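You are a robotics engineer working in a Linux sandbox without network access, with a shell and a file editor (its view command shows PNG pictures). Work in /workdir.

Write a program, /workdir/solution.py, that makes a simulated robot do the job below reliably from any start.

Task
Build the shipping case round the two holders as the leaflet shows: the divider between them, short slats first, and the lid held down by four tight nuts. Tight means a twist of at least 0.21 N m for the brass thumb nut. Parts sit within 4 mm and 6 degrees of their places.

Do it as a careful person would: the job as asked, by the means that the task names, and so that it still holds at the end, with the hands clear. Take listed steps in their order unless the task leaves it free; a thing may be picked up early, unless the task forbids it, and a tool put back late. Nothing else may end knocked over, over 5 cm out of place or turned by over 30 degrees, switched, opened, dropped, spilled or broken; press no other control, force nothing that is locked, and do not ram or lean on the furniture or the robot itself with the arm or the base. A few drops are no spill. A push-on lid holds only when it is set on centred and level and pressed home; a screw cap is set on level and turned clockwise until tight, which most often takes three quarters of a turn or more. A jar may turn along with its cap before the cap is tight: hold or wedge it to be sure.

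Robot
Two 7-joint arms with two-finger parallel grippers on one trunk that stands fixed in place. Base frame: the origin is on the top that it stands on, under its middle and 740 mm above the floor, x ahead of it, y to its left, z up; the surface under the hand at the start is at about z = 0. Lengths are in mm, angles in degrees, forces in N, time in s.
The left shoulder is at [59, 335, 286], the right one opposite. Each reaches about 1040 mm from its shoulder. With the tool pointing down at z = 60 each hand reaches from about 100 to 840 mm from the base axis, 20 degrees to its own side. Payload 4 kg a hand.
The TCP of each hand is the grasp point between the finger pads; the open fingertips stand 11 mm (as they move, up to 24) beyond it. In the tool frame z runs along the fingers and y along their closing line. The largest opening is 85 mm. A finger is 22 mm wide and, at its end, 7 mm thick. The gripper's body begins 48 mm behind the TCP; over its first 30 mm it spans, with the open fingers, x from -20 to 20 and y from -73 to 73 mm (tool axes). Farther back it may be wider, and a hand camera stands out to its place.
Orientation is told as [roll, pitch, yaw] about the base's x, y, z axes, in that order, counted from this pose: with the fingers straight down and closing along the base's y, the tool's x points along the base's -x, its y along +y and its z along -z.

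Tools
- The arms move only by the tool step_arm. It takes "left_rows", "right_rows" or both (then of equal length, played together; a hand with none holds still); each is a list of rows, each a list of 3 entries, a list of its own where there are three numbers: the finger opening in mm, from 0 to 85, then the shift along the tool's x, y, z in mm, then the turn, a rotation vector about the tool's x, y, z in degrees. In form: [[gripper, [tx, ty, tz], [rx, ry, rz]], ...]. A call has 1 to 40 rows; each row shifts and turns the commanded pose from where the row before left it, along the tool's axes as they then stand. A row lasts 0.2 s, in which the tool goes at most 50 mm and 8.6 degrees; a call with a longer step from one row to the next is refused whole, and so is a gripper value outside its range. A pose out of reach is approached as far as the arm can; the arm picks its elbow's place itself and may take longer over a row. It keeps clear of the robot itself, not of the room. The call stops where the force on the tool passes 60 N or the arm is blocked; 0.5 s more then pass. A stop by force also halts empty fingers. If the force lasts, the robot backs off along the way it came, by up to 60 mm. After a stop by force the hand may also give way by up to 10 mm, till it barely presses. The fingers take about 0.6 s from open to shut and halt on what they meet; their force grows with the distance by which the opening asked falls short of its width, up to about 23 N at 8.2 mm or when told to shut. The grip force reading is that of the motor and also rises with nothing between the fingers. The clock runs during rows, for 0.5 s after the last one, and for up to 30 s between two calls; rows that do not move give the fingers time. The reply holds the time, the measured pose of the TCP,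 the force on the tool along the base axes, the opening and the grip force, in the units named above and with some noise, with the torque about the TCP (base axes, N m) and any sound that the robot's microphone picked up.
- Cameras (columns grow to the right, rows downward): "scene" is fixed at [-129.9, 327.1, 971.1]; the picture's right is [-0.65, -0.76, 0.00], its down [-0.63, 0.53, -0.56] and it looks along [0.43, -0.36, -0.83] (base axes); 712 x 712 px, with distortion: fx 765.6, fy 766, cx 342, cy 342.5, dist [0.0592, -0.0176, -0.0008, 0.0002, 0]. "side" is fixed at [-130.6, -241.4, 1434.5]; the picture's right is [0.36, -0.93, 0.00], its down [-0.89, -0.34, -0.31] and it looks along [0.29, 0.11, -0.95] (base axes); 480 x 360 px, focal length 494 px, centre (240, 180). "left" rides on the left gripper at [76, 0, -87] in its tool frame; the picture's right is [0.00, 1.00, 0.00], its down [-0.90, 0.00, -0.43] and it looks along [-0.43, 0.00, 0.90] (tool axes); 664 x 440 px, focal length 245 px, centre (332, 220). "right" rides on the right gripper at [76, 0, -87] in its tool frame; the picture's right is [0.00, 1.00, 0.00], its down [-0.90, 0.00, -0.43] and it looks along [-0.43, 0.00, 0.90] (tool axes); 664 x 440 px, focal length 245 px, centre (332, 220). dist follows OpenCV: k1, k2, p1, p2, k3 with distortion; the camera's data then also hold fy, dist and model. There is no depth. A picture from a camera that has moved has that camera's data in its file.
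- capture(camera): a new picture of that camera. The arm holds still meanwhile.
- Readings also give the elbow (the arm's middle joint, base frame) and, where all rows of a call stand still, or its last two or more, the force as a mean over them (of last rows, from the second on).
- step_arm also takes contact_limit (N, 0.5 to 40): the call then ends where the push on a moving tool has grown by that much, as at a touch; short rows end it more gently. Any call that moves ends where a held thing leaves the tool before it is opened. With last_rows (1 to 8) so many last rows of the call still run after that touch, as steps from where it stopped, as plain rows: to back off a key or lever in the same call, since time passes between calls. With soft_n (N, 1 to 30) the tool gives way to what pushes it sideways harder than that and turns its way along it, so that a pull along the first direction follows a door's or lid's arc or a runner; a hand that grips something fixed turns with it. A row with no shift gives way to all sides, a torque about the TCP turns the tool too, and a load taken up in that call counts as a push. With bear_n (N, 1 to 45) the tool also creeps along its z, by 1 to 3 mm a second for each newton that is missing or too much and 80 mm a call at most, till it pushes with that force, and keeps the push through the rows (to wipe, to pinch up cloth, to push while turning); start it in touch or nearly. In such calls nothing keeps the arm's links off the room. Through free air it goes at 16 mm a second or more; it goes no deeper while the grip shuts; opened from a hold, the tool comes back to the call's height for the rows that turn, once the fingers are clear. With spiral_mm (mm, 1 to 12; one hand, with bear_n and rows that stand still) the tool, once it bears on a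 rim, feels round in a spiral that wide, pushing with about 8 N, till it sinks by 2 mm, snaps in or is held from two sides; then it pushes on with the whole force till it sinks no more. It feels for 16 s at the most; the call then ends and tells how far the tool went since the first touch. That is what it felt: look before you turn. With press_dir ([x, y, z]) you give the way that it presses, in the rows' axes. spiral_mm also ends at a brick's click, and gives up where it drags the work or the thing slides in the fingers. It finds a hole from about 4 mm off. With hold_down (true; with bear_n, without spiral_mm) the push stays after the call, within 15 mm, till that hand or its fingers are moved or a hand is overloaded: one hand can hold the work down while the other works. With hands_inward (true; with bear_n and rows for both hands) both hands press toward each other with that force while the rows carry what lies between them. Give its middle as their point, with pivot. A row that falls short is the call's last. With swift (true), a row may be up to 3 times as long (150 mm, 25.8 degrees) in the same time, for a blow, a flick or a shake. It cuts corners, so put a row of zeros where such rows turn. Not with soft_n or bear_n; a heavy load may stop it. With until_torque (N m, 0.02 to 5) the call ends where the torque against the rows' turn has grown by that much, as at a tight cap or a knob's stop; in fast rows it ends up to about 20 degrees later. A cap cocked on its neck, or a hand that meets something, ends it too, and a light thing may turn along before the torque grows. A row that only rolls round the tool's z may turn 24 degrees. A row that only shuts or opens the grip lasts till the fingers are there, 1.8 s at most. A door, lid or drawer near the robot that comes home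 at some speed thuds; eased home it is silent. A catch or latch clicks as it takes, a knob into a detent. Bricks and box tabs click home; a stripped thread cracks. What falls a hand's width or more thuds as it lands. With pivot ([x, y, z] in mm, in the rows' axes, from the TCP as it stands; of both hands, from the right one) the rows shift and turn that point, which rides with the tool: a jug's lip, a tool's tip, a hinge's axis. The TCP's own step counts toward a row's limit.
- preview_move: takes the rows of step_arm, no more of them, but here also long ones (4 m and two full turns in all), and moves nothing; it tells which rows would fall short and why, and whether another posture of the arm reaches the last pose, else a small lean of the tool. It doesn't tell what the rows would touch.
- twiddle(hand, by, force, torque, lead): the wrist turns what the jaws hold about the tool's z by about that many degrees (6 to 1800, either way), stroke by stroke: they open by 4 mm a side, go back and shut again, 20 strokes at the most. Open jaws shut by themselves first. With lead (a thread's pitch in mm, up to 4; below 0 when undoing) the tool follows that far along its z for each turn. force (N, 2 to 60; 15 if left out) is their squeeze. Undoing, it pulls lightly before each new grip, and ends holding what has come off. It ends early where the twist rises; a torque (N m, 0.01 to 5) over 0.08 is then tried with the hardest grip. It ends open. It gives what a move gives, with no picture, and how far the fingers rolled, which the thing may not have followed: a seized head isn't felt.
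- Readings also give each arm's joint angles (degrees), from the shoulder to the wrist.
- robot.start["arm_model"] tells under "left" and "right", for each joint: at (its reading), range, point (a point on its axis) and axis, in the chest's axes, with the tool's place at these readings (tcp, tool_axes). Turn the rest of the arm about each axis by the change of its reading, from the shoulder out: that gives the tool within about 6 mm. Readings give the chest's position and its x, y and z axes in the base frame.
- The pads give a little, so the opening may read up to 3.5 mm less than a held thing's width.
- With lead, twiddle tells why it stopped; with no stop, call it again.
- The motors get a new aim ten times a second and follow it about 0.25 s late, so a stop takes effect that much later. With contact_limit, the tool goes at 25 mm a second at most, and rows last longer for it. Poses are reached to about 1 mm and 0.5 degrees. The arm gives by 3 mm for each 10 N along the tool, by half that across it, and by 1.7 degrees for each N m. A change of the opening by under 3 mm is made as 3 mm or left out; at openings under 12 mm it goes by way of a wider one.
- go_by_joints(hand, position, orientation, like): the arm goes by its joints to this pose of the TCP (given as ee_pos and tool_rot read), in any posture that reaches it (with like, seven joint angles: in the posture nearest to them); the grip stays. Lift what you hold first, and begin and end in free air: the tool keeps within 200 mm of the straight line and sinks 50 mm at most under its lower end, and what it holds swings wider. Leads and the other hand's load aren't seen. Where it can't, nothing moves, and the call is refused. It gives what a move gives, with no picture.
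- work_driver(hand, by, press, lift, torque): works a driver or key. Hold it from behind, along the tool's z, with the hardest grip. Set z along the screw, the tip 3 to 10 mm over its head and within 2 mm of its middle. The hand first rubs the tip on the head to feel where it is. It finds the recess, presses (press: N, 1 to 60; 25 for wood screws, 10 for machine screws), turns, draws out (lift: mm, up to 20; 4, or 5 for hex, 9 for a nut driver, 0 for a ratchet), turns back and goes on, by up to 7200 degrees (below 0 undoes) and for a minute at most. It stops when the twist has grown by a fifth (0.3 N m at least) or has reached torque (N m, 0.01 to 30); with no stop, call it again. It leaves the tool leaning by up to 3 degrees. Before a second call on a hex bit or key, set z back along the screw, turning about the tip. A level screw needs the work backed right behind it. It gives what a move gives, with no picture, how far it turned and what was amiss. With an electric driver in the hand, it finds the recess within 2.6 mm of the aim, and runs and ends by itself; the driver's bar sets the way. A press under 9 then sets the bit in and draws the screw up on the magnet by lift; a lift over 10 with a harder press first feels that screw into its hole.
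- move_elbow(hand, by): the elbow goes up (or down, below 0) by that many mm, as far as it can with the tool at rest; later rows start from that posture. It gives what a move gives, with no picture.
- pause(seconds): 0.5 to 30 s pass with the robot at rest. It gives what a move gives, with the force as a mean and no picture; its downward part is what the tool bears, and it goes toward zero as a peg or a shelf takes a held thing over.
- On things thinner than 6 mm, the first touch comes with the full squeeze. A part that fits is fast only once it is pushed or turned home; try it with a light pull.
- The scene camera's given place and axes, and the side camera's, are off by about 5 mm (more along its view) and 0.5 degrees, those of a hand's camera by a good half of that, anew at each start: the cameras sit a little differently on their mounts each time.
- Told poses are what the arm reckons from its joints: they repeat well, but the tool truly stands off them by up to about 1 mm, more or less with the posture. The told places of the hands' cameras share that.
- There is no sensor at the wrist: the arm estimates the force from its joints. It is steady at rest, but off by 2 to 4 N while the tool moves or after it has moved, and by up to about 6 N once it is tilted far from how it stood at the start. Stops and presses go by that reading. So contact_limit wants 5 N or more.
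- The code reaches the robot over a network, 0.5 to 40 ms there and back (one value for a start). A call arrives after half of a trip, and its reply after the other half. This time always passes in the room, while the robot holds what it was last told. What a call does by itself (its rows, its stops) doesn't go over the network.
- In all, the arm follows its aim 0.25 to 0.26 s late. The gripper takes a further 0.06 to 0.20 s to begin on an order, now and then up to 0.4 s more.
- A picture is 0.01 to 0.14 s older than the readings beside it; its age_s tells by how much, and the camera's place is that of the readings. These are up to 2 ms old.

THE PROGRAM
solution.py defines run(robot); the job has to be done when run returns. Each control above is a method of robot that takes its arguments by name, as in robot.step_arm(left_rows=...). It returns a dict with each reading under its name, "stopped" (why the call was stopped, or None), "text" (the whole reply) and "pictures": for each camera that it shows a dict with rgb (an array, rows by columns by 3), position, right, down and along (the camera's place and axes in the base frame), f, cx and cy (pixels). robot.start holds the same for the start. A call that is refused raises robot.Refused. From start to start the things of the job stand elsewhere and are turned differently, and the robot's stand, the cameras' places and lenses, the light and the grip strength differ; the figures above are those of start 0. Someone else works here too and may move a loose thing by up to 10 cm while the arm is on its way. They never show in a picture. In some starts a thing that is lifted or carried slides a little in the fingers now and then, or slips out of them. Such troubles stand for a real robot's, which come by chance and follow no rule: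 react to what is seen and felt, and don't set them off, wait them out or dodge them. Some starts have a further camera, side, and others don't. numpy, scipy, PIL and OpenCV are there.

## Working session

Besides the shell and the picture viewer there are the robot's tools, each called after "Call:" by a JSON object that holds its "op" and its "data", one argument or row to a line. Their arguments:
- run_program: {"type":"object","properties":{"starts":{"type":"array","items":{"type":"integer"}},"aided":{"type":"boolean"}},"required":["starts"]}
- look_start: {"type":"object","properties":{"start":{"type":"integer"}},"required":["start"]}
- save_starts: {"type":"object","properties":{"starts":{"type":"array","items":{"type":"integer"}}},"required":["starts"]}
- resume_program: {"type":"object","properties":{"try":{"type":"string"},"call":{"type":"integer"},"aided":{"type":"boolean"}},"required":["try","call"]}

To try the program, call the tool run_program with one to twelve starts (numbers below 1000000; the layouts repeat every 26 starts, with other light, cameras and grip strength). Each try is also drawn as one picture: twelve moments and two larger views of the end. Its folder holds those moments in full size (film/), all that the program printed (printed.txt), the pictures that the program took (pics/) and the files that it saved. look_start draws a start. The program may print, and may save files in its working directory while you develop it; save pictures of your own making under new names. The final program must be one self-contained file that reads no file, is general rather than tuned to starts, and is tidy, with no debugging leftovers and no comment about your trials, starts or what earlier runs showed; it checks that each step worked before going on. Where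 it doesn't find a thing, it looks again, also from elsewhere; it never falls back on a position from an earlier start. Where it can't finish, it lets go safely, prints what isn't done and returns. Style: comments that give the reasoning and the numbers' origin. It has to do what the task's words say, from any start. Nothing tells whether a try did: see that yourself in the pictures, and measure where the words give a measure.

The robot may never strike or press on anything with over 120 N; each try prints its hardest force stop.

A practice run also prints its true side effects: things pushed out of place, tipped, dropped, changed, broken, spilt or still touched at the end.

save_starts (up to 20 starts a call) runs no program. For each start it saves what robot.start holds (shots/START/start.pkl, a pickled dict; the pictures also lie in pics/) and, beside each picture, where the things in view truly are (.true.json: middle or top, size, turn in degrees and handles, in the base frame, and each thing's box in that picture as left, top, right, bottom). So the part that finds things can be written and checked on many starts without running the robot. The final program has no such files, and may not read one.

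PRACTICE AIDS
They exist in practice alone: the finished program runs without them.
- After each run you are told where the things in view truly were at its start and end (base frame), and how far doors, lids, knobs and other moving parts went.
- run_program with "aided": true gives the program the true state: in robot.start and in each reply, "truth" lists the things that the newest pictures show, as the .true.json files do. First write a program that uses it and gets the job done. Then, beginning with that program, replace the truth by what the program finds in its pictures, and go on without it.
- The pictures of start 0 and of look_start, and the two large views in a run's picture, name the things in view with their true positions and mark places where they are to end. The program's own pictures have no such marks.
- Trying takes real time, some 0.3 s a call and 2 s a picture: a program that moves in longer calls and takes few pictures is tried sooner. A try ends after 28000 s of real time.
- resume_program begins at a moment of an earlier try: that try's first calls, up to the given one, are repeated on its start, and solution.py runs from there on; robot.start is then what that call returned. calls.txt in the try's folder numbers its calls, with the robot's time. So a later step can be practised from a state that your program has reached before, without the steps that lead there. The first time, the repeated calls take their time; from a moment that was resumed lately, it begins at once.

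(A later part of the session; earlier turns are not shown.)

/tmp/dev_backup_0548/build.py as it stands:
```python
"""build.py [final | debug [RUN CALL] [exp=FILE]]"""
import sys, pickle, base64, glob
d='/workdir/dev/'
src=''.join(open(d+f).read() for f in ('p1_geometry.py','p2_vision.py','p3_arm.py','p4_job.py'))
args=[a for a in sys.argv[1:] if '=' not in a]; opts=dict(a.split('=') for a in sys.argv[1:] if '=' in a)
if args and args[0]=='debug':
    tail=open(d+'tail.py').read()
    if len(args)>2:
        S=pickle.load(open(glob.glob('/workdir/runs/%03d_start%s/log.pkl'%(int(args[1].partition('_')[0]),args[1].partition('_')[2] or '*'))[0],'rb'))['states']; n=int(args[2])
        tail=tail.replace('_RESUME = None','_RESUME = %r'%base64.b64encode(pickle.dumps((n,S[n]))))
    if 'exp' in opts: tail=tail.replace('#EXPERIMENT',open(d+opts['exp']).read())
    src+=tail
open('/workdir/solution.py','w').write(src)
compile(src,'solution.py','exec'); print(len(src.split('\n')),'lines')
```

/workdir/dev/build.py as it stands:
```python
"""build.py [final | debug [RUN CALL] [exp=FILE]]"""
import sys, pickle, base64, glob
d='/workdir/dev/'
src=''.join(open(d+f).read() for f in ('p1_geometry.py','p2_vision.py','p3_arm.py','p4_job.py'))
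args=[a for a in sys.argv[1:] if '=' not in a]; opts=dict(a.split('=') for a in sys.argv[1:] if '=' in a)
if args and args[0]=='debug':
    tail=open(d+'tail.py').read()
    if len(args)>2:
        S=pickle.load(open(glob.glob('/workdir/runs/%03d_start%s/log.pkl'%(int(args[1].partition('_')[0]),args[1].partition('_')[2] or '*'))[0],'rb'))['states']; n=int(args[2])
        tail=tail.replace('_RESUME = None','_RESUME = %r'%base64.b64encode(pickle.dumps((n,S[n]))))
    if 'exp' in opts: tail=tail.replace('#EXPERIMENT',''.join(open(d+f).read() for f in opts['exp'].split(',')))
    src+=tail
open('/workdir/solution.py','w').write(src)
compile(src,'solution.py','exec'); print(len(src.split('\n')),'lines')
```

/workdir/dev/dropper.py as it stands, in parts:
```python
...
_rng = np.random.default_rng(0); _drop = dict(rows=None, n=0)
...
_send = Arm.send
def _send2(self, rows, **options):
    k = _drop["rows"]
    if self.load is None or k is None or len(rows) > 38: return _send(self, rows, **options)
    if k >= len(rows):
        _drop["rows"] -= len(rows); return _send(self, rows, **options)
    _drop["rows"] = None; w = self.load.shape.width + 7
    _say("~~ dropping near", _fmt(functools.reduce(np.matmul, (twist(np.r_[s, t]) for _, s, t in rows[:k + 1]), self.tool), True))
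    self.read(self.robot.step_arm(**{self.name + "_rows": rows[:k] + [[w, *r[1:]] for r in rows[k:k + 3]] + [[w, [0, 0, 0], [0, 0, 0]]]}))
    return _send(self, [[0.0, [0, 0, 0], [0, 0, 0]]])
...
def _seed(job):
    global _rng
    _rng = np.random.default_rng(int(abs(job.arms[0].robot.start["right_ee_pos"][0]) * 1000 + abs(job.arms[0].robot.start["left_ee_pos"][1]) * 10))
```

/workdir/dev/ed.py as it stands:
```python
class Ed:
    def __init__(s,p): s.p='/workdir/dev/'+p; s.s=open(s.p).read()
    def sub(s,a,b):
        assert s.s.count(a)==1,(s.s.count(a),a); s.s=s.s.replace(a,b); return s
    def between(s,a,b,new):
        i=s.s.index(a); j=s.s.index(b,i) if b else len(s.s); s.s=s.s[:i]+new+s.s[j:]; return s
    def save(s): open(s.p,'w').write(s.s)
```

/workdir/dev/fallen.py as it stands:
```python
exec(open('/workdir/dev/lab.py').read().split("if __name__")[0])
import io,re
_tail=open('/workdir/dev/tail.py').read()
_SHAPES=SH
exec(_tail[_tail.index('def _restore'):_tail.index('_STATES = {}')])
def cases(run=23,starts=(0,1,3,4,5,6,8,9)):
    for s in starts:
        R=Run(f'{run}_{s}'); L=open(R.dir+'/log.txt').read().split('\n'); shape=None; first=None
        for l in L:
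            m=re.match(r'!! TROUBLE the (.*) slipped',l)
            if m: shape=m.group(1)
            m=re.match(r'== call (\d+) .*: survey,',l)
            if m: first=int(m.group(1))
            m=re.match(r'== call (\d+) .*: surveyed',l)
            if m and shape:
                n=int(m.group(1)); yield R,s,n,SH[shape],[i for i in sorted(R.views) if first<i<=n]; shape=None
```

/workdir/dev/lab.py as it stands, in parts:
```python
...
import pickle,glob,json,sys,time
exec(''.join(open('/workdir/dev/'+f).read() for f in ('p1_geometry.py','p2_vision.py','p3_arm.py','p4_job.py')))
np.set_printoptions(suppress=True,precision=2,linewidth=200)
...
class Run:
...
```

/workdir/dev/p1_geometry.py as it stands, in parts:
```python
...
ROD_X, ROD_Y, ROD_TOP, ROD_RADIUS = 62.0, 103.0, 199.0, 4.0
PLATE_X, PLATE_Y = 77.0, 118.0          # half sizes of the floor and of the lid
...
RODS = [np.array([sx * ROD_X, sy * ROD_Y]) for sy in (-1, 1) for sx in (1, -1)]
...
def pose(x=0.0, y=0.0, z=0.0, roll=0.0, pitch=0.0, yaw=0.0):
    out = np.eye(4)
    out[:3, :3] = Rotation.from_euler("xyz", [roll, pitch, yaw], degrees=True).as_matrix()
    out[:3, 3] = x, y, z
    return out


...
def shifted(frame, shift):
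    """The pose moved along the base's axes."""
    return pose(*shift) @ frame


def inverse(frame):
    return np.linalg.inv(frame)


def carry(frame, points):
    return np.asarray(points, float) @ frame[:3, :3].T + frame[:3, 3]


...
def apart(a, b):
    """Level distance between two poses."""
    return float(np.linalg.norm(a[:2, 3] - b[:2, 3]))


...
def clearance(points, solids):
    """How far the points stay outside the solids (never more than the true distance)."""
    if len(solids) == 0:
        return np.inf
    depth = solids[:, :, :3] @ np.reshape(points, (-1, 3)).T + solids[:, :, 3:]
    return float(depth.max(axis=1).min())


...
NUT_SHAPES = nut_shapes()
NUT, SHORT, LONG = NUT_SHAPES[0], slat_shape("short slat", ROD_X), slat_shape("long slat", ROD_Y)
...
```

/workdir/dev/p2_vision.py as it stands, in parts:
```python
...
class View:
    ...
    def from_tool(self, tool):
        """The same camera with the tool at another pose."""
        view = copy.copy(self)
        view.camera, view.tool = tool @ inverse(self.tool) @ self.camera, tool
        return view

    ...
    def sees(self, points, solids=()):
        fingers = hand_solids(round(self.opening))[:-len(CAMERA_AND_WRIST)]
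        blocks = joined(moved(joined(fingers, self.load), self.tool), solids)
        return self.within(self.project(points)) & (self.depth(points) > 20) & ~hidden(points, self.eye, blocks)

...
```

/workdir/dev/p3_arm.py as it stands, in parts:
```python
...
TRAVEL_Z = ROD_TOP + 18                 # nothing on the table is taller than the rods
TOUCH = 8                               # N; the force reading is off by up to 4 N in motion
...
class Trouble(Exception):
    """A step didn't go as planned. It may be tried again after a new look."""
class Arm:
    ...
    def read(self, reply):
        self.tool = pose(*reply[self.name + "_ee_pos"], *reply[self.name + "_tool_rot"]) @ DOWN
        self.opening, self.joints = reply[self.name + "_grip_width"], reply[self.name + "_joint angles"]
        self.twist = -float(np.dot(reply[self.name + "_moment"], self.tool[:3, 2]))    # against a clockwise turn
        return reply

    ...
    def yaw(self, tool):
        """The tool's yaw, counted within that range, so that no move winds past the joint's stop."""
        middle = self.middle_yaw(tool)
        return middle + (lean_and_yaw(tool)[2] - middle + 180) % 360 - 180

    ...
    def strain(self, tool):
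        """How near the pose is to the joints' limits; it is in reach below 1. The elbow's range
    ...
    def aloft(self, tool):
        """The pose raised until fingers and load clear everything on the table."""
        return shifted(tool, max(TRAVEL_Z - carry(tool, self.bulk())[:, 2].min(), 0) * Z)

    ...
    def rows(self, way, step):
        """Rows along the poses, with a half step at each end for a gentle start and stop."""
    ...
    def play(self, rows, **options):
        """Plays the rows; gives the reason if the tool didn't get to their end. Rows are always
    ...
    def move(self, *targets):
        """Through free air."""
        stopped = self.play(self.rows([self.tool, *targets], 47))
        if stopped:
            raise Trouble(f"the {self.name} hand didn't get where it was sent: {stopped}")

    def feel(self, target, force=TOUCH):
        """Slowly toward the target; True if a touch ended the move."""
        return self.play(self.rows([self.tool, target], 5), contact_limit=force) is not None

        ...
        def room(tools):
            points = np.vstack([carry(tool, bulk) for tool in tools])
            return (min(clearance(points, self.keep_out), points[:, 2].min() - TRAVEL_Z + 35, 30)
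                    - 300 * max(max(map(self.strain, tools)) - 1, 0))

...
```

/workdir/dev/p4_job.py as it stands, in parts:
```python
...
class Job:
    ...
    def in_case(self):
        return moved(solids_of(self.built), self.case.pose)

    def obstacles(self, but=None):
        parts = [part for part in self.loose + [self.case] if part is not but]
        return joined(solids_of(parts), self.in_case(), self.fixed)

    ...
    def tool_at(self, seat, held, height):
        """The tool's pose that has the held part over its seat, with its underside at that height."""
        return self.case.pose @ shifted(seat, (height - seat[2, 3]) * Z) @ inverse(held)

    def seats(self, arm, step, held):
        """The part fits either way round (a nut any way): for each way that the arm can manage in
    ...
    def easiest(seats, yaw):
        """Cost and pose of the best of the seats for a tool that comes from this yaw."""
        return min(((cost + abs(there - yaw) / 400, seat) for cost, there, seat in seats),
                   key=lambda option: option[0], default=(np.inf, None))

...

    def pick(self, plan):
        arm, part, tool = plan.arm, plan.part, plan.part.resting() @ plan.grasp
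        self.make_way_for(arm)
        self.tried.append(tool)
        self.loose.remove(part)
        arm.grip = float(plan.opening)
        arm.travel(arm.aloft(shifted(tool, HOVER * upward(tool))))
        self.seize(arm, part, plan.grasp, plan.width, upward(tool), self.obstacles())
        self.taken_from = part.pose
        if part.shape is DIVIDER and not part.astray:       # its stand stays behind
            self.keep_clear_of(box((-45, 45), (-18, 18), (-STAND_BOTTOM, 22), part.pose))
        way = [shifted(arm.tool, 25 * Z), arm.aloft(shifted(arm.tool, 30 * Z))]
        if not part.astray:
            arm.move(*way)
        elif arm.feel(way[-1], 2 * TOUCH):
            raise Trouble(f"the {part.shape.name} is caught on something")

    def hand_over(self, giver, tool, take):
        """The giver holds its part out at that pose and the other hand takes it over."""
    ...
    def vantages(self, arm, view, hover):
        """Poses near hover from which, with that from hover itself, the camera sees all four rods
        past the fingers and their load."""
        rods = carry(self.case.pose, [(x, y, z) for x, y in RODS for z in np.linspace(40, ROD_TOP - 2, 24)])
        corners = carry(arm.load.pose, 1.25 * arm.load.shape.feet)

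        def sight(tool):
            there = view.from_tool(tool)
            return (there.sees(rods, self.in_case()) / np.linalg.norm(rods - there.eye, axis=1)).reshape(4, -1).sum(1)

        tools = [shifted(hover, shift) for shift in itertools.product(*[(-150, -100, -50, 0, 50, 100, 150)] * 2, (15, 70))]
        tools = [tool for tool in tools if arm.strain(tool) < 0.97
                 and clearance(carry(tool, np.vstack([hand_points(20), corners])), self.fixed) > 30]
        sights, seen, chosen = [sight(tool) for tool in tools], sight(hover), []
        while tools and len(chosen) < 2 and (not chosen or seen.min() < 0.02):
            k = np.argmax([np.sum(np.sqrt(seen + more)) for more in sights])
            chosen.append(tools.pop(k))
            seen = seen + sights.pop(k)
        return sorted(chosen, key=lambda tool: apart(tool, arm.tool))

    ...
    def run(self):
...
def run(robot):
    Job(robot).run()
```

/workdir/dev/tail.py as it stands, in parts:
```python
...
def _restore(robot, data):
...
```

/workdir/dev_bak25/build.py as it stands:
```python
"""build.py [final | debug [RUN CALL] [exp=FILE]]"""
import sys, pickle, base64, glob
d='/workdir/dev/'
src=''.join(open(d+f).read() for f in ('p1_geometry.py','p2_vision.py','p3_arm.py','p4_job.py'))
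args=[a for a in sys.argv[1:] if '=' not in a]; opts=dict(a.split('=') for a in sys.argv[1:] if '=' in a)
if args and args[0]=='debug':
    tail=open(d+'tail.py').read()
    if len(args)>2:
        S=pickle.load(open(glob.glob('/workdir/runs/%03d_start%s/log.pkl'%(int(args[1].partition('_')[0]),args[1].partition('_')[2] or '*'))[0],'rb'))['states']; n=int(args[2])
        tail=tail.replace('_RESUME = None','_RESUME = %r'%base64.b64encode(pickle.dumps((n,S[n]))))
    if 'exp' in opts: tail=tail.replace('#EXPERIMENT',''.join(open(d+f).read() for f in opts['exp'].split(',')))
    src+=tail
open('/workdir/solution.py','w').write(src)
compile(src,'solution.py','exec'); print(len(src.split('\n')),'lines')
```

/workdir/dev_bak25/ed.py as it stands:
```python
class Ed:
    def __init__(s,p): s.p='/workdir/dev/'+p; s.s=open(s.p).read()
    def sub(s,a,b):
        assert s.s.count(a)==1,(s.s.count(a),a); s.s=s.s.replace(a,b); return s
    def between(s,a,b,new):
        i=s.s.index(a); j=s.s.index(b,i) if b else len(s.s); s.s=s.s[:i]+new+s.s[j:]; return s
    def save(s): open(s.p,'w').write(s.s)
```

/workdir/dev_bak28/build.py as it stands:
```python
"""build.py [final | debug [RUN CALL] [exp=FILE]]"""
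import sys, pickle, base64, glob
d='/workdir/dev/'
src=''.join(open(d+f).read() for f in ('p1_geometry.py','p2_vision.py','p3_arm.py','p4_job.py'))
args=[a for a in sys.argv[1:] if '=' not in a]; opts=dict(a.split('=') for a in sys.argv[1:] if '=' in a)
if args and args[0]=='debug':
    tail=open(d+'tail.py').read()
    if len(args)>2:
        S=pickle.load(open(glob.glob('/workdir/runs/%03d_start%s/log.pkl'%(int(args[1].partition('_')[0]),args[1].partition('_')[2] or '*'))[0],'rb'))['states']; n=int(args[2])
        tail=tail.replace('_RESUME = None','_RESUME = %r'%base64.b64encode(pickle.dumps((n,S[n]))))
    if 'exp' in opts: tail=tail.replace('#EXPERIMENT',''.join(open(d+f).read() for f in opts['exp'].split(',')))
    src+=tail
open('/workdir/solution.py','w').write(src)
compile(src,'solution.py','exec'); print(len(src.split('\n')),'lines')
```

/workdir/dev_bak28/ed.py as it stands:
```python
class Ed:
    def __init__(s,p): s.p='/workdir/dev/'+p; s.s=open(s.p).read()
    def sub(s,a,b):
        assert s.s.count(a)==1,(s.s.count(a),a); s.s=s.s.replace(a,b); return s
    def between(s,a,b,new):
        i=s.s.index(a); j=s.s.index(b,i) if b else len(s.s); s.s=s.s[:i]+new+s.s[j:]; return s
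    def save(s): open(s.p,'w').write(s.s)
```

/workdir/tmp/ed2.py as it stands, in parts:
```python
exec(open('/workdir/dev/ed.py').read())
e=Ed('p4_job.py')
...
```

```bash
cd /workdir && python3 - <<'E'
exec(open('/workdir/dev/ed.py').read())
Ed('p4_job.py').sub('''    def pick(self, plan):
''','''    def nut_way(self, arm):
        """A nut that falls bounces and rolls, and under the leaflet it can't be had. So it is first drawn
        back from the leaflet and then brought up to the case, and low over the table if there is room."""
        x, y, _ = (self.case.pose - arm.tool)[:3, 3]
        back, along = min(x, 0) * X, (y - np.clip(y, -PLATE_Y - 110, PLATE_Y + 110)) * Y
        shares, bulk, solids = np.arange(5) / 4, arm.bulk(), self.obstacles()
        for lift in (40 * Z, TRAVEL_Z * Z):
            way = [shifted(arm.tool, lift + shift) for shift in (*np.outer(shares, back), *back + np.outer(shares[1:], along))]
            if all(arm.strain(tool) < 1 and clearance(carry(tool, bulk), solids) > 8 for tool in way + [arm.aloft(way[-1])]):
                return way
        return []

    def pick(self, plan):
''').sub('''        way = [shifted(arm.tool, 25 * Z), arm.aloft(shifted(arm.tool, 30 * Z))]
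        if not part.astray:
            arm.move(*way)
        elif arm.feel(way[-1], 2 * TOUCH):
            raise Trouble(f"the {part.shape.name} is caught on something")
''','''        if not part.astray:
            way = [shifted(arm.tool, 25 * Z)] + (self.nut_way(arm) if part.shape is NUT else [])
            arm.move(*way, arm.aloft(way[-1]))
        elif arm.feel(arm.aloft(shifted(arm.tool, 30 * Z)), 2 * TOUCH):
            raise Trouble(f"the {part.shape.name} is caught on something")
''').sub('''        past the fingers and their load."""''','''        past the fingers and their load. The load stays out from over the gap behind the case."""''').sub('''        tools = [tool for tool in tools if arm.strain(tool) < 0.97
''','''        tools = [tool for tool in tools if arm.strain(tool) < 0.97 and tool[0, 3] <= max(hover[0, 3], self.case.pose[0, 3] + ROD_X)
''').save()
Ed('p3_arm.py').sub('''        """Through free air."""
        stopped = self.play(self.rows([self.tool, *targets], 47))
''','''        """Through free air; slowly with a nut, which would roll far if it were thrown."""
        stopped = self.play(self.rows([self.tool, *targets], 20 if self.load and self.load.shape in NUT_SHAPES else 47))
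''').save()
E
cat > tmp/v1.py <<'E'
# vantage quality with / without the restriction, and nut ways
exec(open('/workdir/dev/fallen.py').read())
for name in sys.argv[1:]:
    R=Run(name); M=[(int(m.group(1)),m.group(2)) for m in re.finditer(r'== call (\d+) real \d+s: (\w+)',open(R.dir+'/log.txt').read())]
    out=[]
    for a,w in M:
        if w!='insert': continue
        job=_restore(None,R.states[a]); arm=job.busy; step=job.steps[0]
        if not arm.load or a+1 not in R.views: continue
        view=R.view(a+1); view.load=arm.load.solids()
        _,seat=job.easiest(job.seats(arm,step,arm.load.pose),arm.yaw(arm.tool))
        if seat is None: continue
        hover=job.tool_at(seat,arm.load.pose,TRAVEL_Z)
        rods = carry(job.case.pose, [(x, y, z) for x, y in RODS for z in np.linspace(40, ROD_TOP - 2, 24)])
        def sight(tool):
            there = view.from_tool(tool)
            return (there.sees(rods, job.in_case()) / np.linalg.norm(rods - there.eye, axis=1)).reshape(4, -1).sum(1)
        V=job.vantages(arm,view,hover); s=sight(hover)+sum(map(sight,V))
        old=[R.view(i).tool for i in sorted(R.views) if a+1<i<=a+7]; old=list(itertools.takewhile(lambda t:apart(t,hover)>15 or t[2,3]>hover[2,3]+8,old)); so=sight(hover)+sum(map(sight,old))
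        o='%s %d/%d %.2f/%.2f'%(step.shape.name[:2],len(V),len(old),np.sqrt(s).sum(),np.sqrt(so).sum())
        if abs(np.sqrt(s).sum()/np.sqrt(so).sum()-1)>.04: out.append(o+' min %.3f/%.3f'%(s.min(),so.min()))
        if step.shape is NUT:
            arm.tool=job.taken_from@inverse(arm.load.pose); W=job.nut_way(arm); out.append('WAY %s->%s'%(arm.tool[:2,3].round(),W[-1][:3,3].round() if W else None))
    print(name,' | '.join(out),flush=True)
E
(python3 tmp/v1.py 28_7 28_22 28_9 28_25 25_2 25_10 25_28 > tmp/o1.txt 2>&1 &  python3 tmp/v1.py 25_17 25_18 25_19 25_20 25_21 25_23 25_24 > tmp/o2.txt 2>&1; wait); cat tmp/o1.txt tmp/o2.txt
```

```text
28_7 ho 1/1 1.17/1.30 min 0.032/0.071 | lo 2/1 0.92/0.73 min 0.031/0.024 | WAY [ 403. -380.]->[ 403. -288.   67.] | WAY [ 373. -460.]->[ 373. -288.   68.] | WAY [471. 292.]->[406. 166.  67.] | WAY [498. 340.]->[405. 166.  67.]
28_22 ho 1/1 1.30/1.23 min 0.061/0.062 | lo 2/1 0.95/0.73 min 0.031/0.023 | li 2/2 0.47/0.56 min 0.000/0.015 | WAY [ 428. -452.]->[ 405. -190.   67.] | WAY [ 558. -408.]->[ 406. -189.   67.] | WAY [435. 498.]->[406. 268.  68.] | WAY [571. 300.]->[404. 267. 244.]
28_9 ho 1/1 1.16/1.27 min 0.034/0.057 | WAY [ 440. -361.]->[ 405. -138.   66.] | WAY [508. 472.]->[405. 318.  68.] | WAY [564. 418.]->[405. 319.  68.] | WAY [ 259. -397.]->[ 259. -137.   69.]
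28_25 ho 1/1 1.21/1.31 min 0.052/0.059 | sh 1/2 1.01/0.62 min 0.053/0.000 | WAY [ 365. -586.]->[ 365. -344.   66.] | WAY [ 440. -464.]->[ 401. -344.   67.] | WAY [598. 293.]->[402. 111.  67.] | nu 2/2 0.52/0.17 min 0.008/0.000 | WAY [591. 219.]->[402. 112.  67.]
25_2 ho 1/1 1.16/1.28 min 0.034/0.052 | lo 2/2 0.82/0.26 min 0.022/0.000 | li 2/2 0.48/0.52 min 0.014/0.013 | WAY [ 445. -381.]->[ 405. -137.   66.] | WAY [ 383. -388.]->[ 383. -137.   66.] | WAY [526. 366.]->[405. 319.  67.] | WAY [523. 495.]->[405. 319.  67.]
25_10 WAY [ 374. -544.]->[ 374. -338.   67.] | WAY [ 524. -468.]->[ 406. -338.   67.] | WAY [552. 286.]->[405. 118.  67.] | WAY [577. 207.]->[405. 119.  67.]
25_28 ho 1/1 1.18/1.28 min 0.035/0.052 | WAY [ 445. -381.]->[ 405. -138.   68.] | WAY [ 383. -388.]->[ 383. -138.   67.] | WAY [ 382. -388.]->[ 382. -138.   66.] | WAY [526. 368.]->[404. 318.  66.] | WAY [520. 501.]->[405. 318.  67.]
25_17 lo 2/2 0.85/0.23 min 0.029/0.000 | WAY [ 421. -232.]->[ 405. -153.   67.] | WAY [ 391. -298.]->[ 391. -153.   67.] | WAY [493. 426.]->[405. 304.  67.] | WAY [575. 486.]->[405. 304.  66.]
25_18 ho 1/1 1.17/1.31 min 0.032/0.061 | sh 1/1 0.83/0.93 min 0.028/0.049 | li 2/2 0.55/0.59 min 0.013/0.015 | WAY [ 373. -507.]->[ 373. -334.   67.] | WAY [ 380. -565.]->[ 380. -333.   67.] | WAY [409. 175.]->[397. 121.  66.] | WAY [559. 194.]->[395. 117.  67.]
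25_19 lo 2/1 0.95/0.75 min 0.035/0.023 | WAY [ 408. -401.]->[ 405. -139.   67.] | WAY [ 548. -356.]->[ 405. -139.   67.] | WAY [558. 375.]->[404. 318.  67.] | WAY [590. 451.]->[405. 318.  67.]
25_20 li 2/2 0.54/0.59 min 0.008/0.015 | WAY [ 354. -586.]->[ 354. -319.   66.] | WAY [ 411. -568.]->[ 399. -318.   67.] | WAY [513. 317.]->[399. 138.  67.] | WAY [592. 200.]->[400. 137.  67.] | WAY [592. 201.]->[400. 130.  67.]
25_21 WAY [ 513. -462.]->[ 405. -238.   67.] | WAY [ 363. -388.]->[ 363. -237.   67.] | WAY [506. 429.]->[406. 219.  67.] | WAY [542. 348.]->[405. 219.  68.]
25_23 ho 1/1 1.18/1.29 min 0.037/0.065 | li 2/2 0.56/0.60 min 0.012/0.015 | WAY [ 409. -262.]->[ 405. -140.   66.] | WAY [ 392. -335.]->[ 392. -140.   67.] | WAY [473. 509.]->[405. 316.  67.] | WAY [583. 398.]->[404. 317.  66.]
25_24 ho 1/1 1.19/1.31 min 0.036/0.062 | ho 1/1 1.16/1.30 min 0.036/0.062 | lo 2/1 0.95/0.73 min 0.038/0.023 | WAY [ 360. -499.]->[ 360. -306.   68.] | WAY [ 364. -443.]->[ 364. -306.   67.] | WAY [529. 208.]->[399. 150.  68.] | WAY [529. 135.]->[399. 135. 245.]
```

```bash
cd /workdir && python3 - <<'E'
exec(open('/workdir/dev/ed.py').read())
Ed('p4_job.py').sub('''solids) > 8 for tool in way + [arm.aloft(way[-1])]):''','''solids) > 4 for tool in way + [arm.aloft(way[-1])]):''').sub('''The load stays out from over the gap behind the case."""''','''A nut is kept from over the gap behind the case."""''').sub('''        tools = [tool for tool in tools if arm.strain(tool) < 0.97 and tool[0, 3] <= max(hover[0, 3], self.case.pose[0, 3] + ROD_X)
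''','''        farthest = max(hover[0, 3], self.case.pose[0, 3] + ROD_X) if arm.load.shape is NUT else np.inf
        tools = [tool for tool in tools if arm.strain(tool) < 0.97 and tool[0, 3] <= farthest
''').save()
E
python3 tmp/v1.py 28_22 25_24; grep -n "== call" runs/028_start25/log.txt | sed -n '30,52p'; W=180 dev/lg 28_25 "== call 646" 0 34 1
```

```text
28_22 ho 1/1 1.30/1.23 min 0.061/0.062 | WAY [ 428. -452.]->[ 405. -190.   67.] | WAY [ 558. -408.]->[ 406. -189.   67.] | WAY [435. 498.]->[406. 268.  68.] | WAY [571. 300.]->[404. 267. 244.]
25_24 WAY [ 360. -499.]->[ 360. -306.   68.] | WAY [ 364. -443.]->[ 364. -306.   67.] | WAY [529. 208.]->[399. 150.  68.] | WAY [529. 135.]->[399. 135. 245.]
494:== call 332 real 704s: insert, 13 steps left, next short slat
516:== call 345 real 729s: put_in, 12 steps left, next short slat
527:== call 353 real 745s: insert, 12 steps left, next short slat
547:== call 365 real 764s: put_in, 11 steps left, next long slat
560:== call 375 real 781s: insert, 11 steps left, next long slat
583:== call 389 real 807s: put_in, 10 steps left, next long slat
595:== call 398 real 823s: insert, 10 steps left, next long slat
616:== call 412 real 850s: put_in, 9 steps left, next lid
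627:== call 420 real 863s: insert, 9 steps left, next lid
648:== call 434 real 906s: survey, 8 steps left, next nut
658:== call 447 real 932s: survey, 8 steps left, next nut
668:== call 460 real 962s: put_in, 8 steps left, next nut
681:== call 470 real 991s: insert, 8 steps left, next nut
706:== call 486 real 1042s: tighten, 7 steps left, next tighten
757:== call 534 real 1438s: put_in, 6 steps left, next nut
769:== call 543 real 1455s: insert, 6 steps left, next nut
790:== call 557 real 1485s: tighten, 5 steps left, next tighten
855:== call 619 real 1900s: put_in, 5 steps left, next nut
867:== call 628 real 1927s: insert, 5 steps left, next nut
888:== call 642 real 1954s: tighten, 4 steps left, next tighten
945:== call 696 real 2359s: put_in, 4 steps left, next nut
956:== call 704 real 2379s: insert, 4 steps left, next nut
962:== call 707 real 2383s: survey, 4 steps left, next nut
```

```bash
cd /workdir && python3 - <<'E'
s=open('dev/dropper.py').read()
s=s.replace('''    if self.load is None or k is None or len(rows) > 38: return _send(self, rows, **options)
''','''    if self.load is None or k is None: return _send(self, rows, **options)
    if len(rows) > 36: return _send2(self, rows[:36], **options) or _send2(self, rows[36:], **options)
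''')
open('dev/dropper.py','w').write(s)
open('dev/e6.py','w').write('''# drops each nut once, somewhere on its carry
_dropped = set(); _job = []
def DROP(shape, n):
    left = len(_job[0].steps)
    if shape is NUT and left not in _dropped:
        _dropped.add(left); return int(_rng.integers(12, 85))
def experiment(job):
    _seed(job); _job.append(job)
    job.steps = [s for s in job.steps if s.shape]
    job.run()
''')
E
python3 dev/build.py debug exp=dropper.py,e6.py
```

```text
1917 lines
```

Call:
{"op": "run_program", "data": {
  "starts": [27,31,37,39,41,42,43,44]
}}

```text
start 27: the program ran to its end; ended at 455 s after 200 calls; force stops 0; side effects: none; picture: runs/029_start27/film.png
truly, at the start (base frame, mm): case floor middle [398.0, 6.0, 99.0], turned -87.0 degrees; short slat middle [204.0, -176.0, 14.0], turned -19.0 degrees; short slat middle [248.0, -253.0, 14.0], turned 1.0 degrees; long slat middle [225.0, 176.0, 14.0], turned -2.0 degrees; long slat middle [275.0, 230.0, 14.0], turned -3.0 degrees; short slat middle [238.0, -294.0, 14.0], turned 4.0 degrees; short slat middle [218.0, -345.0, 14.0], turned -1.0 degrees; long slat middle [306.0, 272.0, 14.0], turned -1.0 degrees; long slat middle [272.0, 323.0, 14.0], turned 0.0 degrees; short slat middle [213.0, -386.0, 14.0], turned 0.0 degrees; short slat middle [197.0, -449.0, 14.0], turned -13.0 degrees; long slat middle [282.0, 372.0, 14.0], turned 0.0 degrees; long slat middle [204.0, 421.0, 14.0], turned 5.0 degrees; waxed holder middle [407.0, -243.0, 79.0], turned -76.0 degrees; waxed holder middle [532.0, -362.0, 79.0], turned -93.0 degrees; card divider middle [468.0, 262.0, 76.0], turned -87.0 degrees
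truly, at the end (base frame, mm): case floor middle [398.0, 6.0, 99.0], turned -87.0 degrees; short slat middle [204.0, -176.0, 14.0], turned -19.0 degrees; short slat middle [248.0, -253.0, 14.0], turned 1.0 degrees; long slat middle [225.0, 176.0, 14.0], turned -2.0 degrees; long slat middle [275.0, 230.0, 14.0], turned -3.0 degrees; short slat middle [238.0, -294.0, 14.0], turned 4.0 degrees; short slat middle [218.0, -345.0, 14.0], turned -1.0 degrees; long slat middle [306.0, 272.0, 14.0], turned -1.0 degrees; long slat middle [272.0, 323.0, 14.0], turned 0.0 degrees; short slat middle [213.0, -386.0, 14.0], turned 0.0 degrees; short slat middle [197.0, -449.0, 14.0], turned -13.0 degrees; long slat middle [282.0, 372.0, 14.0], turned 0.0 degrees; long slat middle [204.0, 421.0, 14.0], turned 5.0 degrees; waxed holder middle [407.0, -243.0, 79.0], turned -76.0 degrees; waxed holder middle [532.0, -362.0, 79.0], turned -93.0 degrees; card divider middle [399.0, 3.0, 82.0], turned 3.0 degrees
Looking again: the divider isn't to be seen in its place.
Looking again: no divider can be had.
Looking again: the fingers didn't close on the divider.
Looking again: no divider can be had.
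Looking again: no divider can be had.
Looking again: the divider isn't where it was.
Looking again: no divider can be had.
Not done: divider, holder, holder, short slat, short slat, long slat, long slat, short slat, short slat, long slat, long slat, short slat, short slat, long slat, long slat, lid, nut, nut, nut, nut.
end: real 671 s, robot 455 s, 200 calls, 20 steps left

start 31: the program ran to its end; ended at 1093 s after 724 calls; force stops 0; side effects: cr long0 was dropped, not set down; cr long1 was dropped, not set down; cr nut3 was dropped, not set down; cr nut1 was dropped, not set down; picture: runs/029_start31/film.png
truly, at the start (base frame, mm): case floor middle [405.0, -10.0, 99.0], turned -90.0 degrees; short slat middle [222.0, -173.0, 14.0], turned 12.0 degrees; short slat middle [251.0, -258.0, 14.0], turned 1.0 degrees; long slat middle [307.0, 177.0, 14.0], turned -1.0 degrees; long slat middle [290.0, 224.0, 14.0], turned -6.0 degrees; short slat middle [245.0, -302.0, 14.0], turned -1.0 degrees; short slat middle [225.0, -344.0, 14.0], turned 5.0 degrees; long slat middle [259.0, 277.0, 14.0], turned -1.0 degrees; long slat middle [313.0, 323.0, 14.0], turned 1.0 degrees; short slat middle [268.0, -400.0, 14.0], turned -3.0 degrees; short slat middle [205.0, -471.0, 14.0], turned 1.0 degrees; long slat middle [247.0, 364.0, 14.0], turned -3.0 degrees; long slat middle [289.0, 439.0, 14.0], turned -2.0 degrees; waxed holder middle [412.0, -218.0, 79.0], turned -17.0 degrees; waxed holder middle [506.0, -378.0, 79.0], turned -90.0 degrees; card divider middle [479.0, 255.0, 76.0], turned -111.0 degrees
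truly, at the end (base frame, mm): case floor middle [405.0, -10.0, 99.0], turned -90.0 degrees; short slat middle [405.0, 94.0, 26.0], turned 179.0 degrees; short slat middle [405.0, -114.0, 26.0], turned 0.0 degrees; long slat middle [467.0, -10.0, 53.0], turned 90.0 degrees; long slat middle [342.0, -10.0, 53.0], turned 90.0 degrees; short slat middle [406.0, -114.0, 80.0], turned 0.0 degrees; short slat middle [405.0, 93.0, 134.0], turned 180.0 degrees; long slat middle [467.0, -9.0, 107.0], turned 89.0 degrees; long slat middle [466.0, -9.0, 161.0], turned 90.0 degrees; short slat middle [405.0, 93.0, 80.0], turned -180.0 degrees; short slat middle [405.0, -112.0, 134.0], turned 0.0 degrees; long slat middle [342.0, -9.0, 107.0], turned 90.0 degrees; long slat middle [343.0, -9.0, 161.0], turned 90.0 degrees; waxed holder middle [405.0, -56.0, 91.0], turned 90.0 degrees; waxed holder middle [404.0, 36.0, 91.0], turned -90.0 degrees; card divider middle [404.0, -10.0, 82.0], turned 180.0 degrees
Looking again: the short slat isn't where it was.
Looking again: the nut slipped out of the fingers.
Looking again: the nut slipped out of the fingers.
Looking again: the nut slipped out of the fingers.
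Looking again: no nut can be had.
Looking again: no nut can be had.
Looking again: no nut can be had.
Looking again: no nut can be had.
Looking again: no nut can be had.
Looking again: no nut can be had.
Not done: nut.
end: real 1641 s, robot 1093 s, 724 calls, 1 steps left

start 37: the program ran to its end; ended at 1362 s after 861 calls; force stops 0; side effects: cr nut3 on the floor; picture: runs/029_start37/film.png
truly, at the start (base frame, mm): case floor middle [399.0, -103.0, 99.0], turned -91.0 degrees; short slat middle [212.0, -302.0, 14.0], turned 3.0 degrees; short slat middle [251.0, -352.0, 14.0], turned 4.0 degrees; long slat middle [284.0, 85.0, 14.0], turned 2.0 degrees; long slat middle [295.0, 130.0, 14.0], turned 2.0 degrees; short slat middle [252.0, -393.0, 14.0], turned 0.0 degrees; short slat middle [264.0, -455.0, 14.0], turned 2.0 degrees; long slat middle [272.0, 177.0, 14.0], turned 4.0 degrees; long slat middle [302.0, 227.0, 14.0], turned -2.0 degrees; short slat middle [268.0, -500.0, 14.0], turned -5.0 degrees; short slat middle [299.0, -542.0, 14.0], turned 0.0 degrees; long slat middle [275.0, 277.0, 14.0], turned 4.0 degrees; long slat middle [286.0, 349.0, 14.0], turned -12.0 degrees; waxed holder middle [407.0, -333.0, 79.0], turned -51.0 degrees; waxed holder middle [477.0, -472.0, 79.0], turned -94.0 degrees; card divider middle [449.0, 134.0, 76.0], turned -91.0 degrees
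truly, at the end (base frame, mm): case floor middle [399.0, -103.0, 99.0], turned -91.0 degrees; short slat middle [401.0, 0.0, 26.0], turned 179.0 degrees; short slat middle [397.0, -206.0, 26.0], turned -2.0 degrees; long slat middle [460.0, -105.0, 161.0], turned 89.0 degrees; long slat middle [337.0, -102.0, 107.0], turned 89.0 degrees; short slat middle [402.0, 0.0, 80.0], turned -1.0 degrees; short slat middle [400.0, 1.0, 134.0], turned -2.0 degrees; long slat middle [337.0, -101.0, 53.0], turned 88.0 degrees; long slat middle [460.0, -104.0, 107.0], turned 88.0 degrees; short slat middle [398.0, -206.0, 134.0], turned -2.0 degrees; short slat middle [395.0, -205.0, 80.0], turned -1.0 degrees; long slat middle [460.0, -105.0, 53.0], turned 89.0 degrees; long slat middle [338.0, -100.0, 161.0], turned 89.0 degrees; waxed holder middle [398.0, -149.0, 91.0], turned -91.0 degrees; waxed holder middle [399.0, -55.0, 91.0], turned -91.0 degrees; card divider middle [398.0, -103.0, 82.0], turned -1.0 degrees
Looking again: the left camera saw too few holes to be calibrated.
Looking again: the left camera saw too few holes to be calibrated.
Looking again: the left camera saw too few holes to be calibrated.
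Looking again: the long slat isn't where it was.
Looking again: the nut slipped out of the fingers.
Looking again: the nut slipped out of the fingers.
Looking again: the nut slipped out of the fingers.
Looking again: no nut can be had.
Looking again: no nut can be had.
Looking again: no nut can be had.
Looking again: no nut can be had.
Looking again: no nut can be had.
Looking again: no nut can be had.
Looking again: no nut can be had.
Not done: nut.
end: real 1977 s, robot 1362 s, 861 calls, 1 steps left

start 39: the program ran to its end; ended at 1091 s after 707 calls; force stops 0; side effects: none; picture: runs/029_start39/film.png
truly, at the start (base frame, mm): case floor middle [405.0, -60.0, 99.0], turned -90.0 degrees; short slat middle [211.0, -230.0, 14.0], turned -15.0 degrees; short slat middle [248.0, -298.0, 14.0], turned -5.0 degrees; long slat middle [267.0, 118.0, 14.0], turned -2.0 degrees; long slat middle [286.0, 176.0, 14.0], turned 6.0 degrees; short slat middle [232.0, -343.0, 14.0], turned -2.0 degrees; short slat middle [199.0, -400.0, 14.0], turned 3.0 degrees; long slat middle [300.0, 223.0, 14.0], turned 0.0 degrees; long slat middle [297.0, 271.0, 14.0], turned -2.0 degrees; short slat middle [237.0, -449.0, 14.0], turned 1.0 degrees; short slat middle [237.0, -525.0, 14.0], turned 18.0 degrees; long slat middle [291.0, 332.0, 14.0], turned 0.0 degrees; long slat middle [270.0, 389.0, 14.0], turned -4.0 degrees; waxed holder middle [415.0, -250.0, 79.0], turned -74.0 degrees; waxed holder middle [498.0, -388.0, 79.0], turned -76.0 degrees; card divider middle [457.0, 127.0, 76.0], turned -79.0 degrees
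truly, at the end (base frame, mm): case floor middle [405.0, -60.0, 99.0], turned -90.0 degrees; short slat middle [405.0, 42.0, 134.0], turned 180.0 degrees; short slat middle [404.0, 42.0, 26.0], turned 180.0 degrees; long slat middle [466.0, -60.0, 53.0], turned 90.0 degrees; long slat middle [342.0, -60.0, 53.0], turned 90.0 degrees; short slat middle [403.0, -164.0, 26.0], turned 0.0 degrees; short slat middle [404.0, -163.0, 80.0], turned 0.0 degrees; long slat middle [343.0, -59.0, 107.0], turned 90.0 degrees; long slat middle [467.0, -59.0, 161.0], turned 89.0 degrees; short slat middle [404.0, 43.0, 80.0], turned 0.0 degrees; short slat middle [404.0, -164.0, 134.0], turned 180.0 degrees; long slat middle [466.0, -61.0, 107.0], turned 90.0 degrees; long slat middle [343.0, -59.0, 161.0], turned 90.0 degrees; waxed holder middle [404.0, -107.0, 91.0], turned -90.0 degrees; waxed holder middle [405.0, -14.0, 91.0], turned -90.0 degrees; card divider middle [405.0, -59.0, 82.0], turned 0.0 degrees
Looking again: the long slat slipped out of the fingers.
Looking again: the short slat isn't where it was.
Looking again: the short slat isn't where it was.
Looking again: the case wasn't found.
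Looking again: the nut slipped out of the fingers.
Looking again: the nut slipped out of the fingers.
Looking again: the case wasn't found.
The case is built and its four nuts are tight.
end: real 1654 s, robot 1091 s, 707 calls, 0 steps left

start 41: the program ran to its end; ended at 1544 s after 942 calls; force stops 0; side effects: none; picture: runs/029_start41/film.png
truly, at the start (base frame, mm): case floor middle [405.0, -110.0, 99.0], turned -90.0 degrees; short slat middle [248.0, -299.0, 14.0], turned 7.0 degrees; short slat middle [254.0, -348.0, 14.0], turned 1.0 degrees; long slat middle [286.0, 72.0, 14.0], turned -7.0 degrees; long slat middle [264.0, 125.0, 14.0], turned 2.0 degrees; short slat middle [227.0, -387.0, 14.0], turned 3.0 degrees; short slat middle [294.0, -447.0, 14.0], turned 6.0 degrees; long slat middle [224.0, 185.0, 14.0], turned -1.0 degrees; long slat middle [275.0, 231.0, 14.0], turned 0.0 degrees; short slat middle [257.0, -498.0, 14.0], turned 6.0 degrees; short slat middle [252.0, -577.0, 14.0], turned 6.0 degrees; long slat middle [302.0, 278.0, 14.0], turned -4.0 degrees; long slat middle [278.0, 338.0, 14.0], turned 2.0 degrees; waxed holder middle [422.0, -321.0, 79.0], turned -11.0 degrees; waxed holder middle [532.0, -449.0, 79.0], turned -80.0 degrees; card divider middle [508.0, 164.0, 76.0], turned -101.0 degrees
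truly, at the end (base frame, mm): case floor middle [405.0, -110.0, 99.0], turned -90.0 degrees; short slat middle [405.0, -8.0, 26.0], turned 0.0 degrees; short slat middle [406.0, -8.0, 80.0], turned 0.0 degrees; long slat middle [342.0, -109.0, 53.0], turned 90.0 degrees; long slat middle [467.0, -110.0, 53.0], turned 90.0 degrees; short slat middle [404.0, -212.0, 80.0], turned 0.0 degrees; short slat middle [405.0, -6.0, 134.0], turned 0.0 degrees; long slat middle [467.0, -109.0, 161.0], turned 90.0 degrees; long slat middle [343.0, -111.0, 107.0], turned 90.0 degrees; short slat middle [406.0, -213.0, 134.0], turned 0.0 degrees; short slat middle [403.0, -214.0, 26.0], turned 0.0 degrees; long slat middle [343.0, -111.0, 161.0], turned 90.0 degrees; long slat middle [467.0, -109.0, 107.0], turned 90.0 degrees; waxed holder middle [405.0, -156.0, 91.0], turned 90.0 degrees; waxed holder middle [403.0, -64.0, 91.0], turned -90.0 degrees; card divider middle [404.0, -110.0, 82.0], turned 180.0 degrees
Looking again: the long slat slipped out of the fingers.
Looking again: the nut slipped out of the fingers.
Looking again: the nut slipped out of the fingers.
Looking again: the nut slipped out of the fingers.
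Looking again: the nut isn't where it was.
Looking again: the nut slipped out of the fingers.
Looking again: the nut slipped out of the fingers.
Looking again: the nut slipped out of the fingers.
Looking again: no nut can be had.
Looking again: no nut can be had.
Looking again: no nut can be had.
Looking again: the case wasn't found.
Looking again: the case wasn't found.
Not done: nut.
end: real 2182 s, robot 1544 s, 942 calls, 1 steps left

start 42: the program ran to its end; ended at 1017 s after 685 calls; force stops 0; side effects: none; picture: runs/029_start42/film.png
truly, at the start (base frame, mm): case floor middle [399.0, -111.0, 99.0], turned -92.0 degrees; short slat middle [207.0, -272.0, 14.0], turned -11.0 degrees; short slat middle [249.0, -342.0, 14.0], turned -7.0 degrees; long slat middle [282.0, 81.0, 14.0], turned 2.0 degrees; long slat middle [267.0, 124.0, 14.0], turned 0.0 degrees; short slat middle [181.0, -393.0, 14.0], turned 5.0 degrees; short slat middle [244.0, -446.0, 14.0], turned 4.0 degrees; long slat middle [205.0, 175.0, 14.0], turned 1.0 degrees; long slat middle [293.0, 236.0, 14.0], turned -1.0 degrees; short slat middle [226.0, -497.0, 14.0], turned 4.0 degrees; short slat middle [225.0, -567.0, 14.0], turned 24.0 degrees; long slat middle [300.0, 271.0, 14.0], turned 0.0 degrees; long slat middle [348.0, 376.0, 14.0], turned -3.0 degrees; waxed holder middle [423.0, -331.0, 79.0], turned -96.0 degrees; waxed holder middle [439.0, -465.0, 79.0], turned -90.0 degrees; card divider middle [445.0, 162.0, 76.0], turned -56.0 degrees
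truly, at the end (base frame, mm): case floor middle [400.0, -111.0, 99.0], turned -91.0 degrees; short slat middle [402.0, -9.0, 80.0], turned 178.0 degrees; short slat middle [398.0, -214.0, 26.0], turned -2.0 degrees; long slat middle [462.0, -113.0, 53.0], turned 89.0 degrees; long slat middle [337.0, -108.0, 53.0], turned 88.0 degrees; short slat middle [403.0, -8.0, 134.0], turned 178.0 degrees; short slat middle [396.0, -215.0, 80.0], turned -1.0 degrees; long slat middle [463.0, -113.0, 107.0], turned 88.0 degrees; long slat middle [462.0, -112.0, 161.0], turned 88.0 degrees; short slat middle [396.0, -214.0, 134.0], turned -1.0 degrees; short slat middle [402.0, -9.0, 26.0], turned -1.0 degrees; long slat middle [339.0, -109.0, 161.0], turned 88.0 degrees; long slat middle [338.0, -109.0, 107.0], turned 88.0 degrees; waxed holder middle [401.0, -64.0, 91.0], turned -92.0 degrees; waxed holder middle [398.0, -159.0, 91.0], turned -91.0 degrees; card divider middle [402.0, -111.0, 82.0], turned -2.0 degrees
Looking again: the short slat isn't where it was.
Looking again: the nut slipped out of the fingers.
Looking again: the nut slipped out of the fingers.
Looking again: the nut slipped out of the fingers.
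Looking again: no nut can be had.
Looking again: no nut can be had.
Looking again: no nut can be had.
Looking again: the case wasn't found.
Looking again: the case wasn't found.
Looking again: the case wasn't found.
Looking again: the case wasn't found.
Not done: nut.
end: real 1506 s, robot 1017 s, 685 calls, 1 steps left

start 43: the program ran to its end; ended at 1425 s after 899 calls; force stops 0; side effects: none; picture: runs/029_start43/film.png
truly, at the start (base frame, mm): case floor middle [404.0, 76.0, 99.0], turned -90.0 degrees; short slat middle [261.0, -92.0, 14.0], turned 5.0 degrees; short slat middle [217.0, -147.0, 14.0], turned 8.0 degrees; long slat middle [286.0, 249.0, 14.0], turned 0.0 degrees; long slat middle [283.0, 309.0, 14.0], turned -10.0 degrees; short slat middle [245.0, -199.0, 14.0], turned -3.0 degrees; short slat middle [243.0, -251.0, 14.0], turned 0.0 degrees; long slat middle [303.0, 374.0, 14.0], turned -1.0 degrees; long slat middle [252.0, 425.0, 14.0], turned 1.0 degrees; short slat middle [266.0, -294.0, 14.0], turned -1.0 degrees; short slat middle [361.0, -375.0, 14.0], turned 28.0 degrees; long slat middle [300.0, 471.0, 14.0], turned 0.0 degrees; long slat middle [318.0, 579.0, 14.0], turned -34.0 degrees; waxed holder middle [411.0, -155.0, 79.0], turned -88.0 degrees; waxed holder middle [545.0, -275.0, 79.0], turned -66.0 degrees; card divider middle [465.0, 340.0, 76.0], turned -90.0 degrees
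truly, at the end (base frame, mm): case floor middle [405.0, 78.0, 99.0], turned -90.0 degrees; short slat middle [405.0, 181.0, 80.0], turned -179.0 degrees; short slat middle [405.0, -26.0, 26.0], turned 1.0 degrees; long slat middle [342.0, 76.0, 53.0], turned 90.0 degrees; long slat middle [468.0, 79.0, 107.0], turned 90.0 degrees; short slat middle [405.0, 181.0, 26.0], turned -180.0 degrees; short slat middle [404.0, 181.0, 134.0], turned -179.0 degrees; long slat middle [343.0, 78.0, 107.0], turned 90.0 degrees; long slat middle [468.0, 79.0, 161.0], turned 90.0 degrees; short slat middle [405.0, -25.0, 80.0], turned 1.0 degrees; short slat middle [405.0, -25.0, 134.0], turned 0.0 degrees; long slat middle [343.0, 76.0, 161.0], turned 90.0 degrees; long slat middle [467.0, 77.0, 53.0], turned -89.0 degrees; waxed holder middle [405.0, 126.0, 91.0], turned 91.0 degrees; waxed holder middle [406.0, 32.0, 91.0], turned -90.0 degrees; card divider middle [406.0, 78.0, 82.0], turned 0.0 degrees
Looking again: the holder slipped out of the fingers.
Looking again: the short slat isn't where it was.
The left arm keeps its posture: it found no way there; nothing moved
Looking again: the left hand didn't get where it was sent: out of reach.
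Looking again: the nut slipped out of the fingers.
Looking again: the nut slipped out of the fingers.
Looking again: no nut can be had.
Looking again: no nut can be had.
Looking again: no nut can be had.
Looking again: no nut can be had.
Looking again: no nut can be had.
Looking again: no nut can be had.
Looking again: no nut can be had.
Not done: nut.
end: real 2101 s, robot 1425 s, 899 calls, 1 steps left

start 44: the program ran to its end; ended at 1115 s after 744 calls; force stops 0; side effects: none; picture: runs/029_start44/film.png
truly, at the start (base frame, mm): case floor middle [395.0, -105.0, 99.0], turned -91.0 degrees; short slat middle [242.0, -287.0, 14.0], turned 13.0 degrees; short slat middle [245.0, -347.0, 14.0], turned -2.0 degrees; long slat middle [265.0, 73.0, 14.0], turned -7.0 degrees; long slat middle [300.0, 124.0, 14.0], turned 0.0 degrees; short slat middle [252.0, -393.0, 14.0], turned 0.0 degrees; short slat middle [196.0, -431.0, 14.0], turned -3.0 degrees; long slat middle [217.0, 175.0, 14.0], turned 0.0 degrees; long slat middle [250.0, 224.0, 14.0], turned 6.0 degrees; short slat middle [199.0, -480.0, 14.0], turned 4.0 degrees; short slat middle [244.0, -533.0, 14.0], turned 3.0 degrees; long slat middle [300.0, 276.0, 14.0], turned 3.0 degrees; long slat middle [372.0, 361.0, 14.0], turned 2.0 degrees; waxed holder middle [415.0, -328.0, 79.0], turned -114.0 degrees; waxed holder middle [475.0, -451.0, 79.0], turned -89.0 degrees; card divider middle [458.0, 94.0, 76.0], turned -92.0 degrees
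truly, at the end (base frame, mm): case floor middle [396.0, -106.0, 99.0], turned -90.0 degrees; short slat middle [396.0, -208.0, 26.0], turned 0.0 degrees; short slat middle [395.0, -2.0, 26.0], turned 0.0 degrees; long slat middle [333.0, -105.0, 53.0], turned 90.0 degrees; long slat middle [459.0, -106.0, 53.0], turned 90.0 degrees; short slat middle [397.0, -4.0, 80.0], turned 0.0 degrees; short slat middle [396.0, -209.0, 80.0], turned -1.0 degrees; long slat middle [459.0, -106.0, 161.0], turned 90.0 degrees; long slat middle [459.0, -106.0, 107.0], turned 90.0 degrees; short slat middle [395.0, -208.0, 134.0], turned 0.0 degrees; short slat middle [396.0, -3.0, 134.0], turned 0.0 degrees; long slat middle [334.0, -105.0, 107.0], turned 90.0 degrees; long slat middle [334.0, -105.0, 161.0], turned 90.0 degrees; waxed holder middle [397.0, -152.0, 91.0], turned -90.0 degrees; waxed holder middle [396.0, -60.0, 91.0], turned -91.0 degrees; card divider middle [396.0, -106.0, 82.0], turned 180.0 degrees
Looking again: the short slat isn't where it was.
Looking again: the short slat slipped out of the fingers.
Looking again: the nut slipped out of the fingers.
Looking again: the nut slipped out of the fingers.
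Looking again: the nut slipped out of the fingers.
Looking again: the nut slipped out of the fingers.
The case is built and its four nuts are tight.
end: real 1734 s, robot 1115 s, 744 calls, 0 steps left
```

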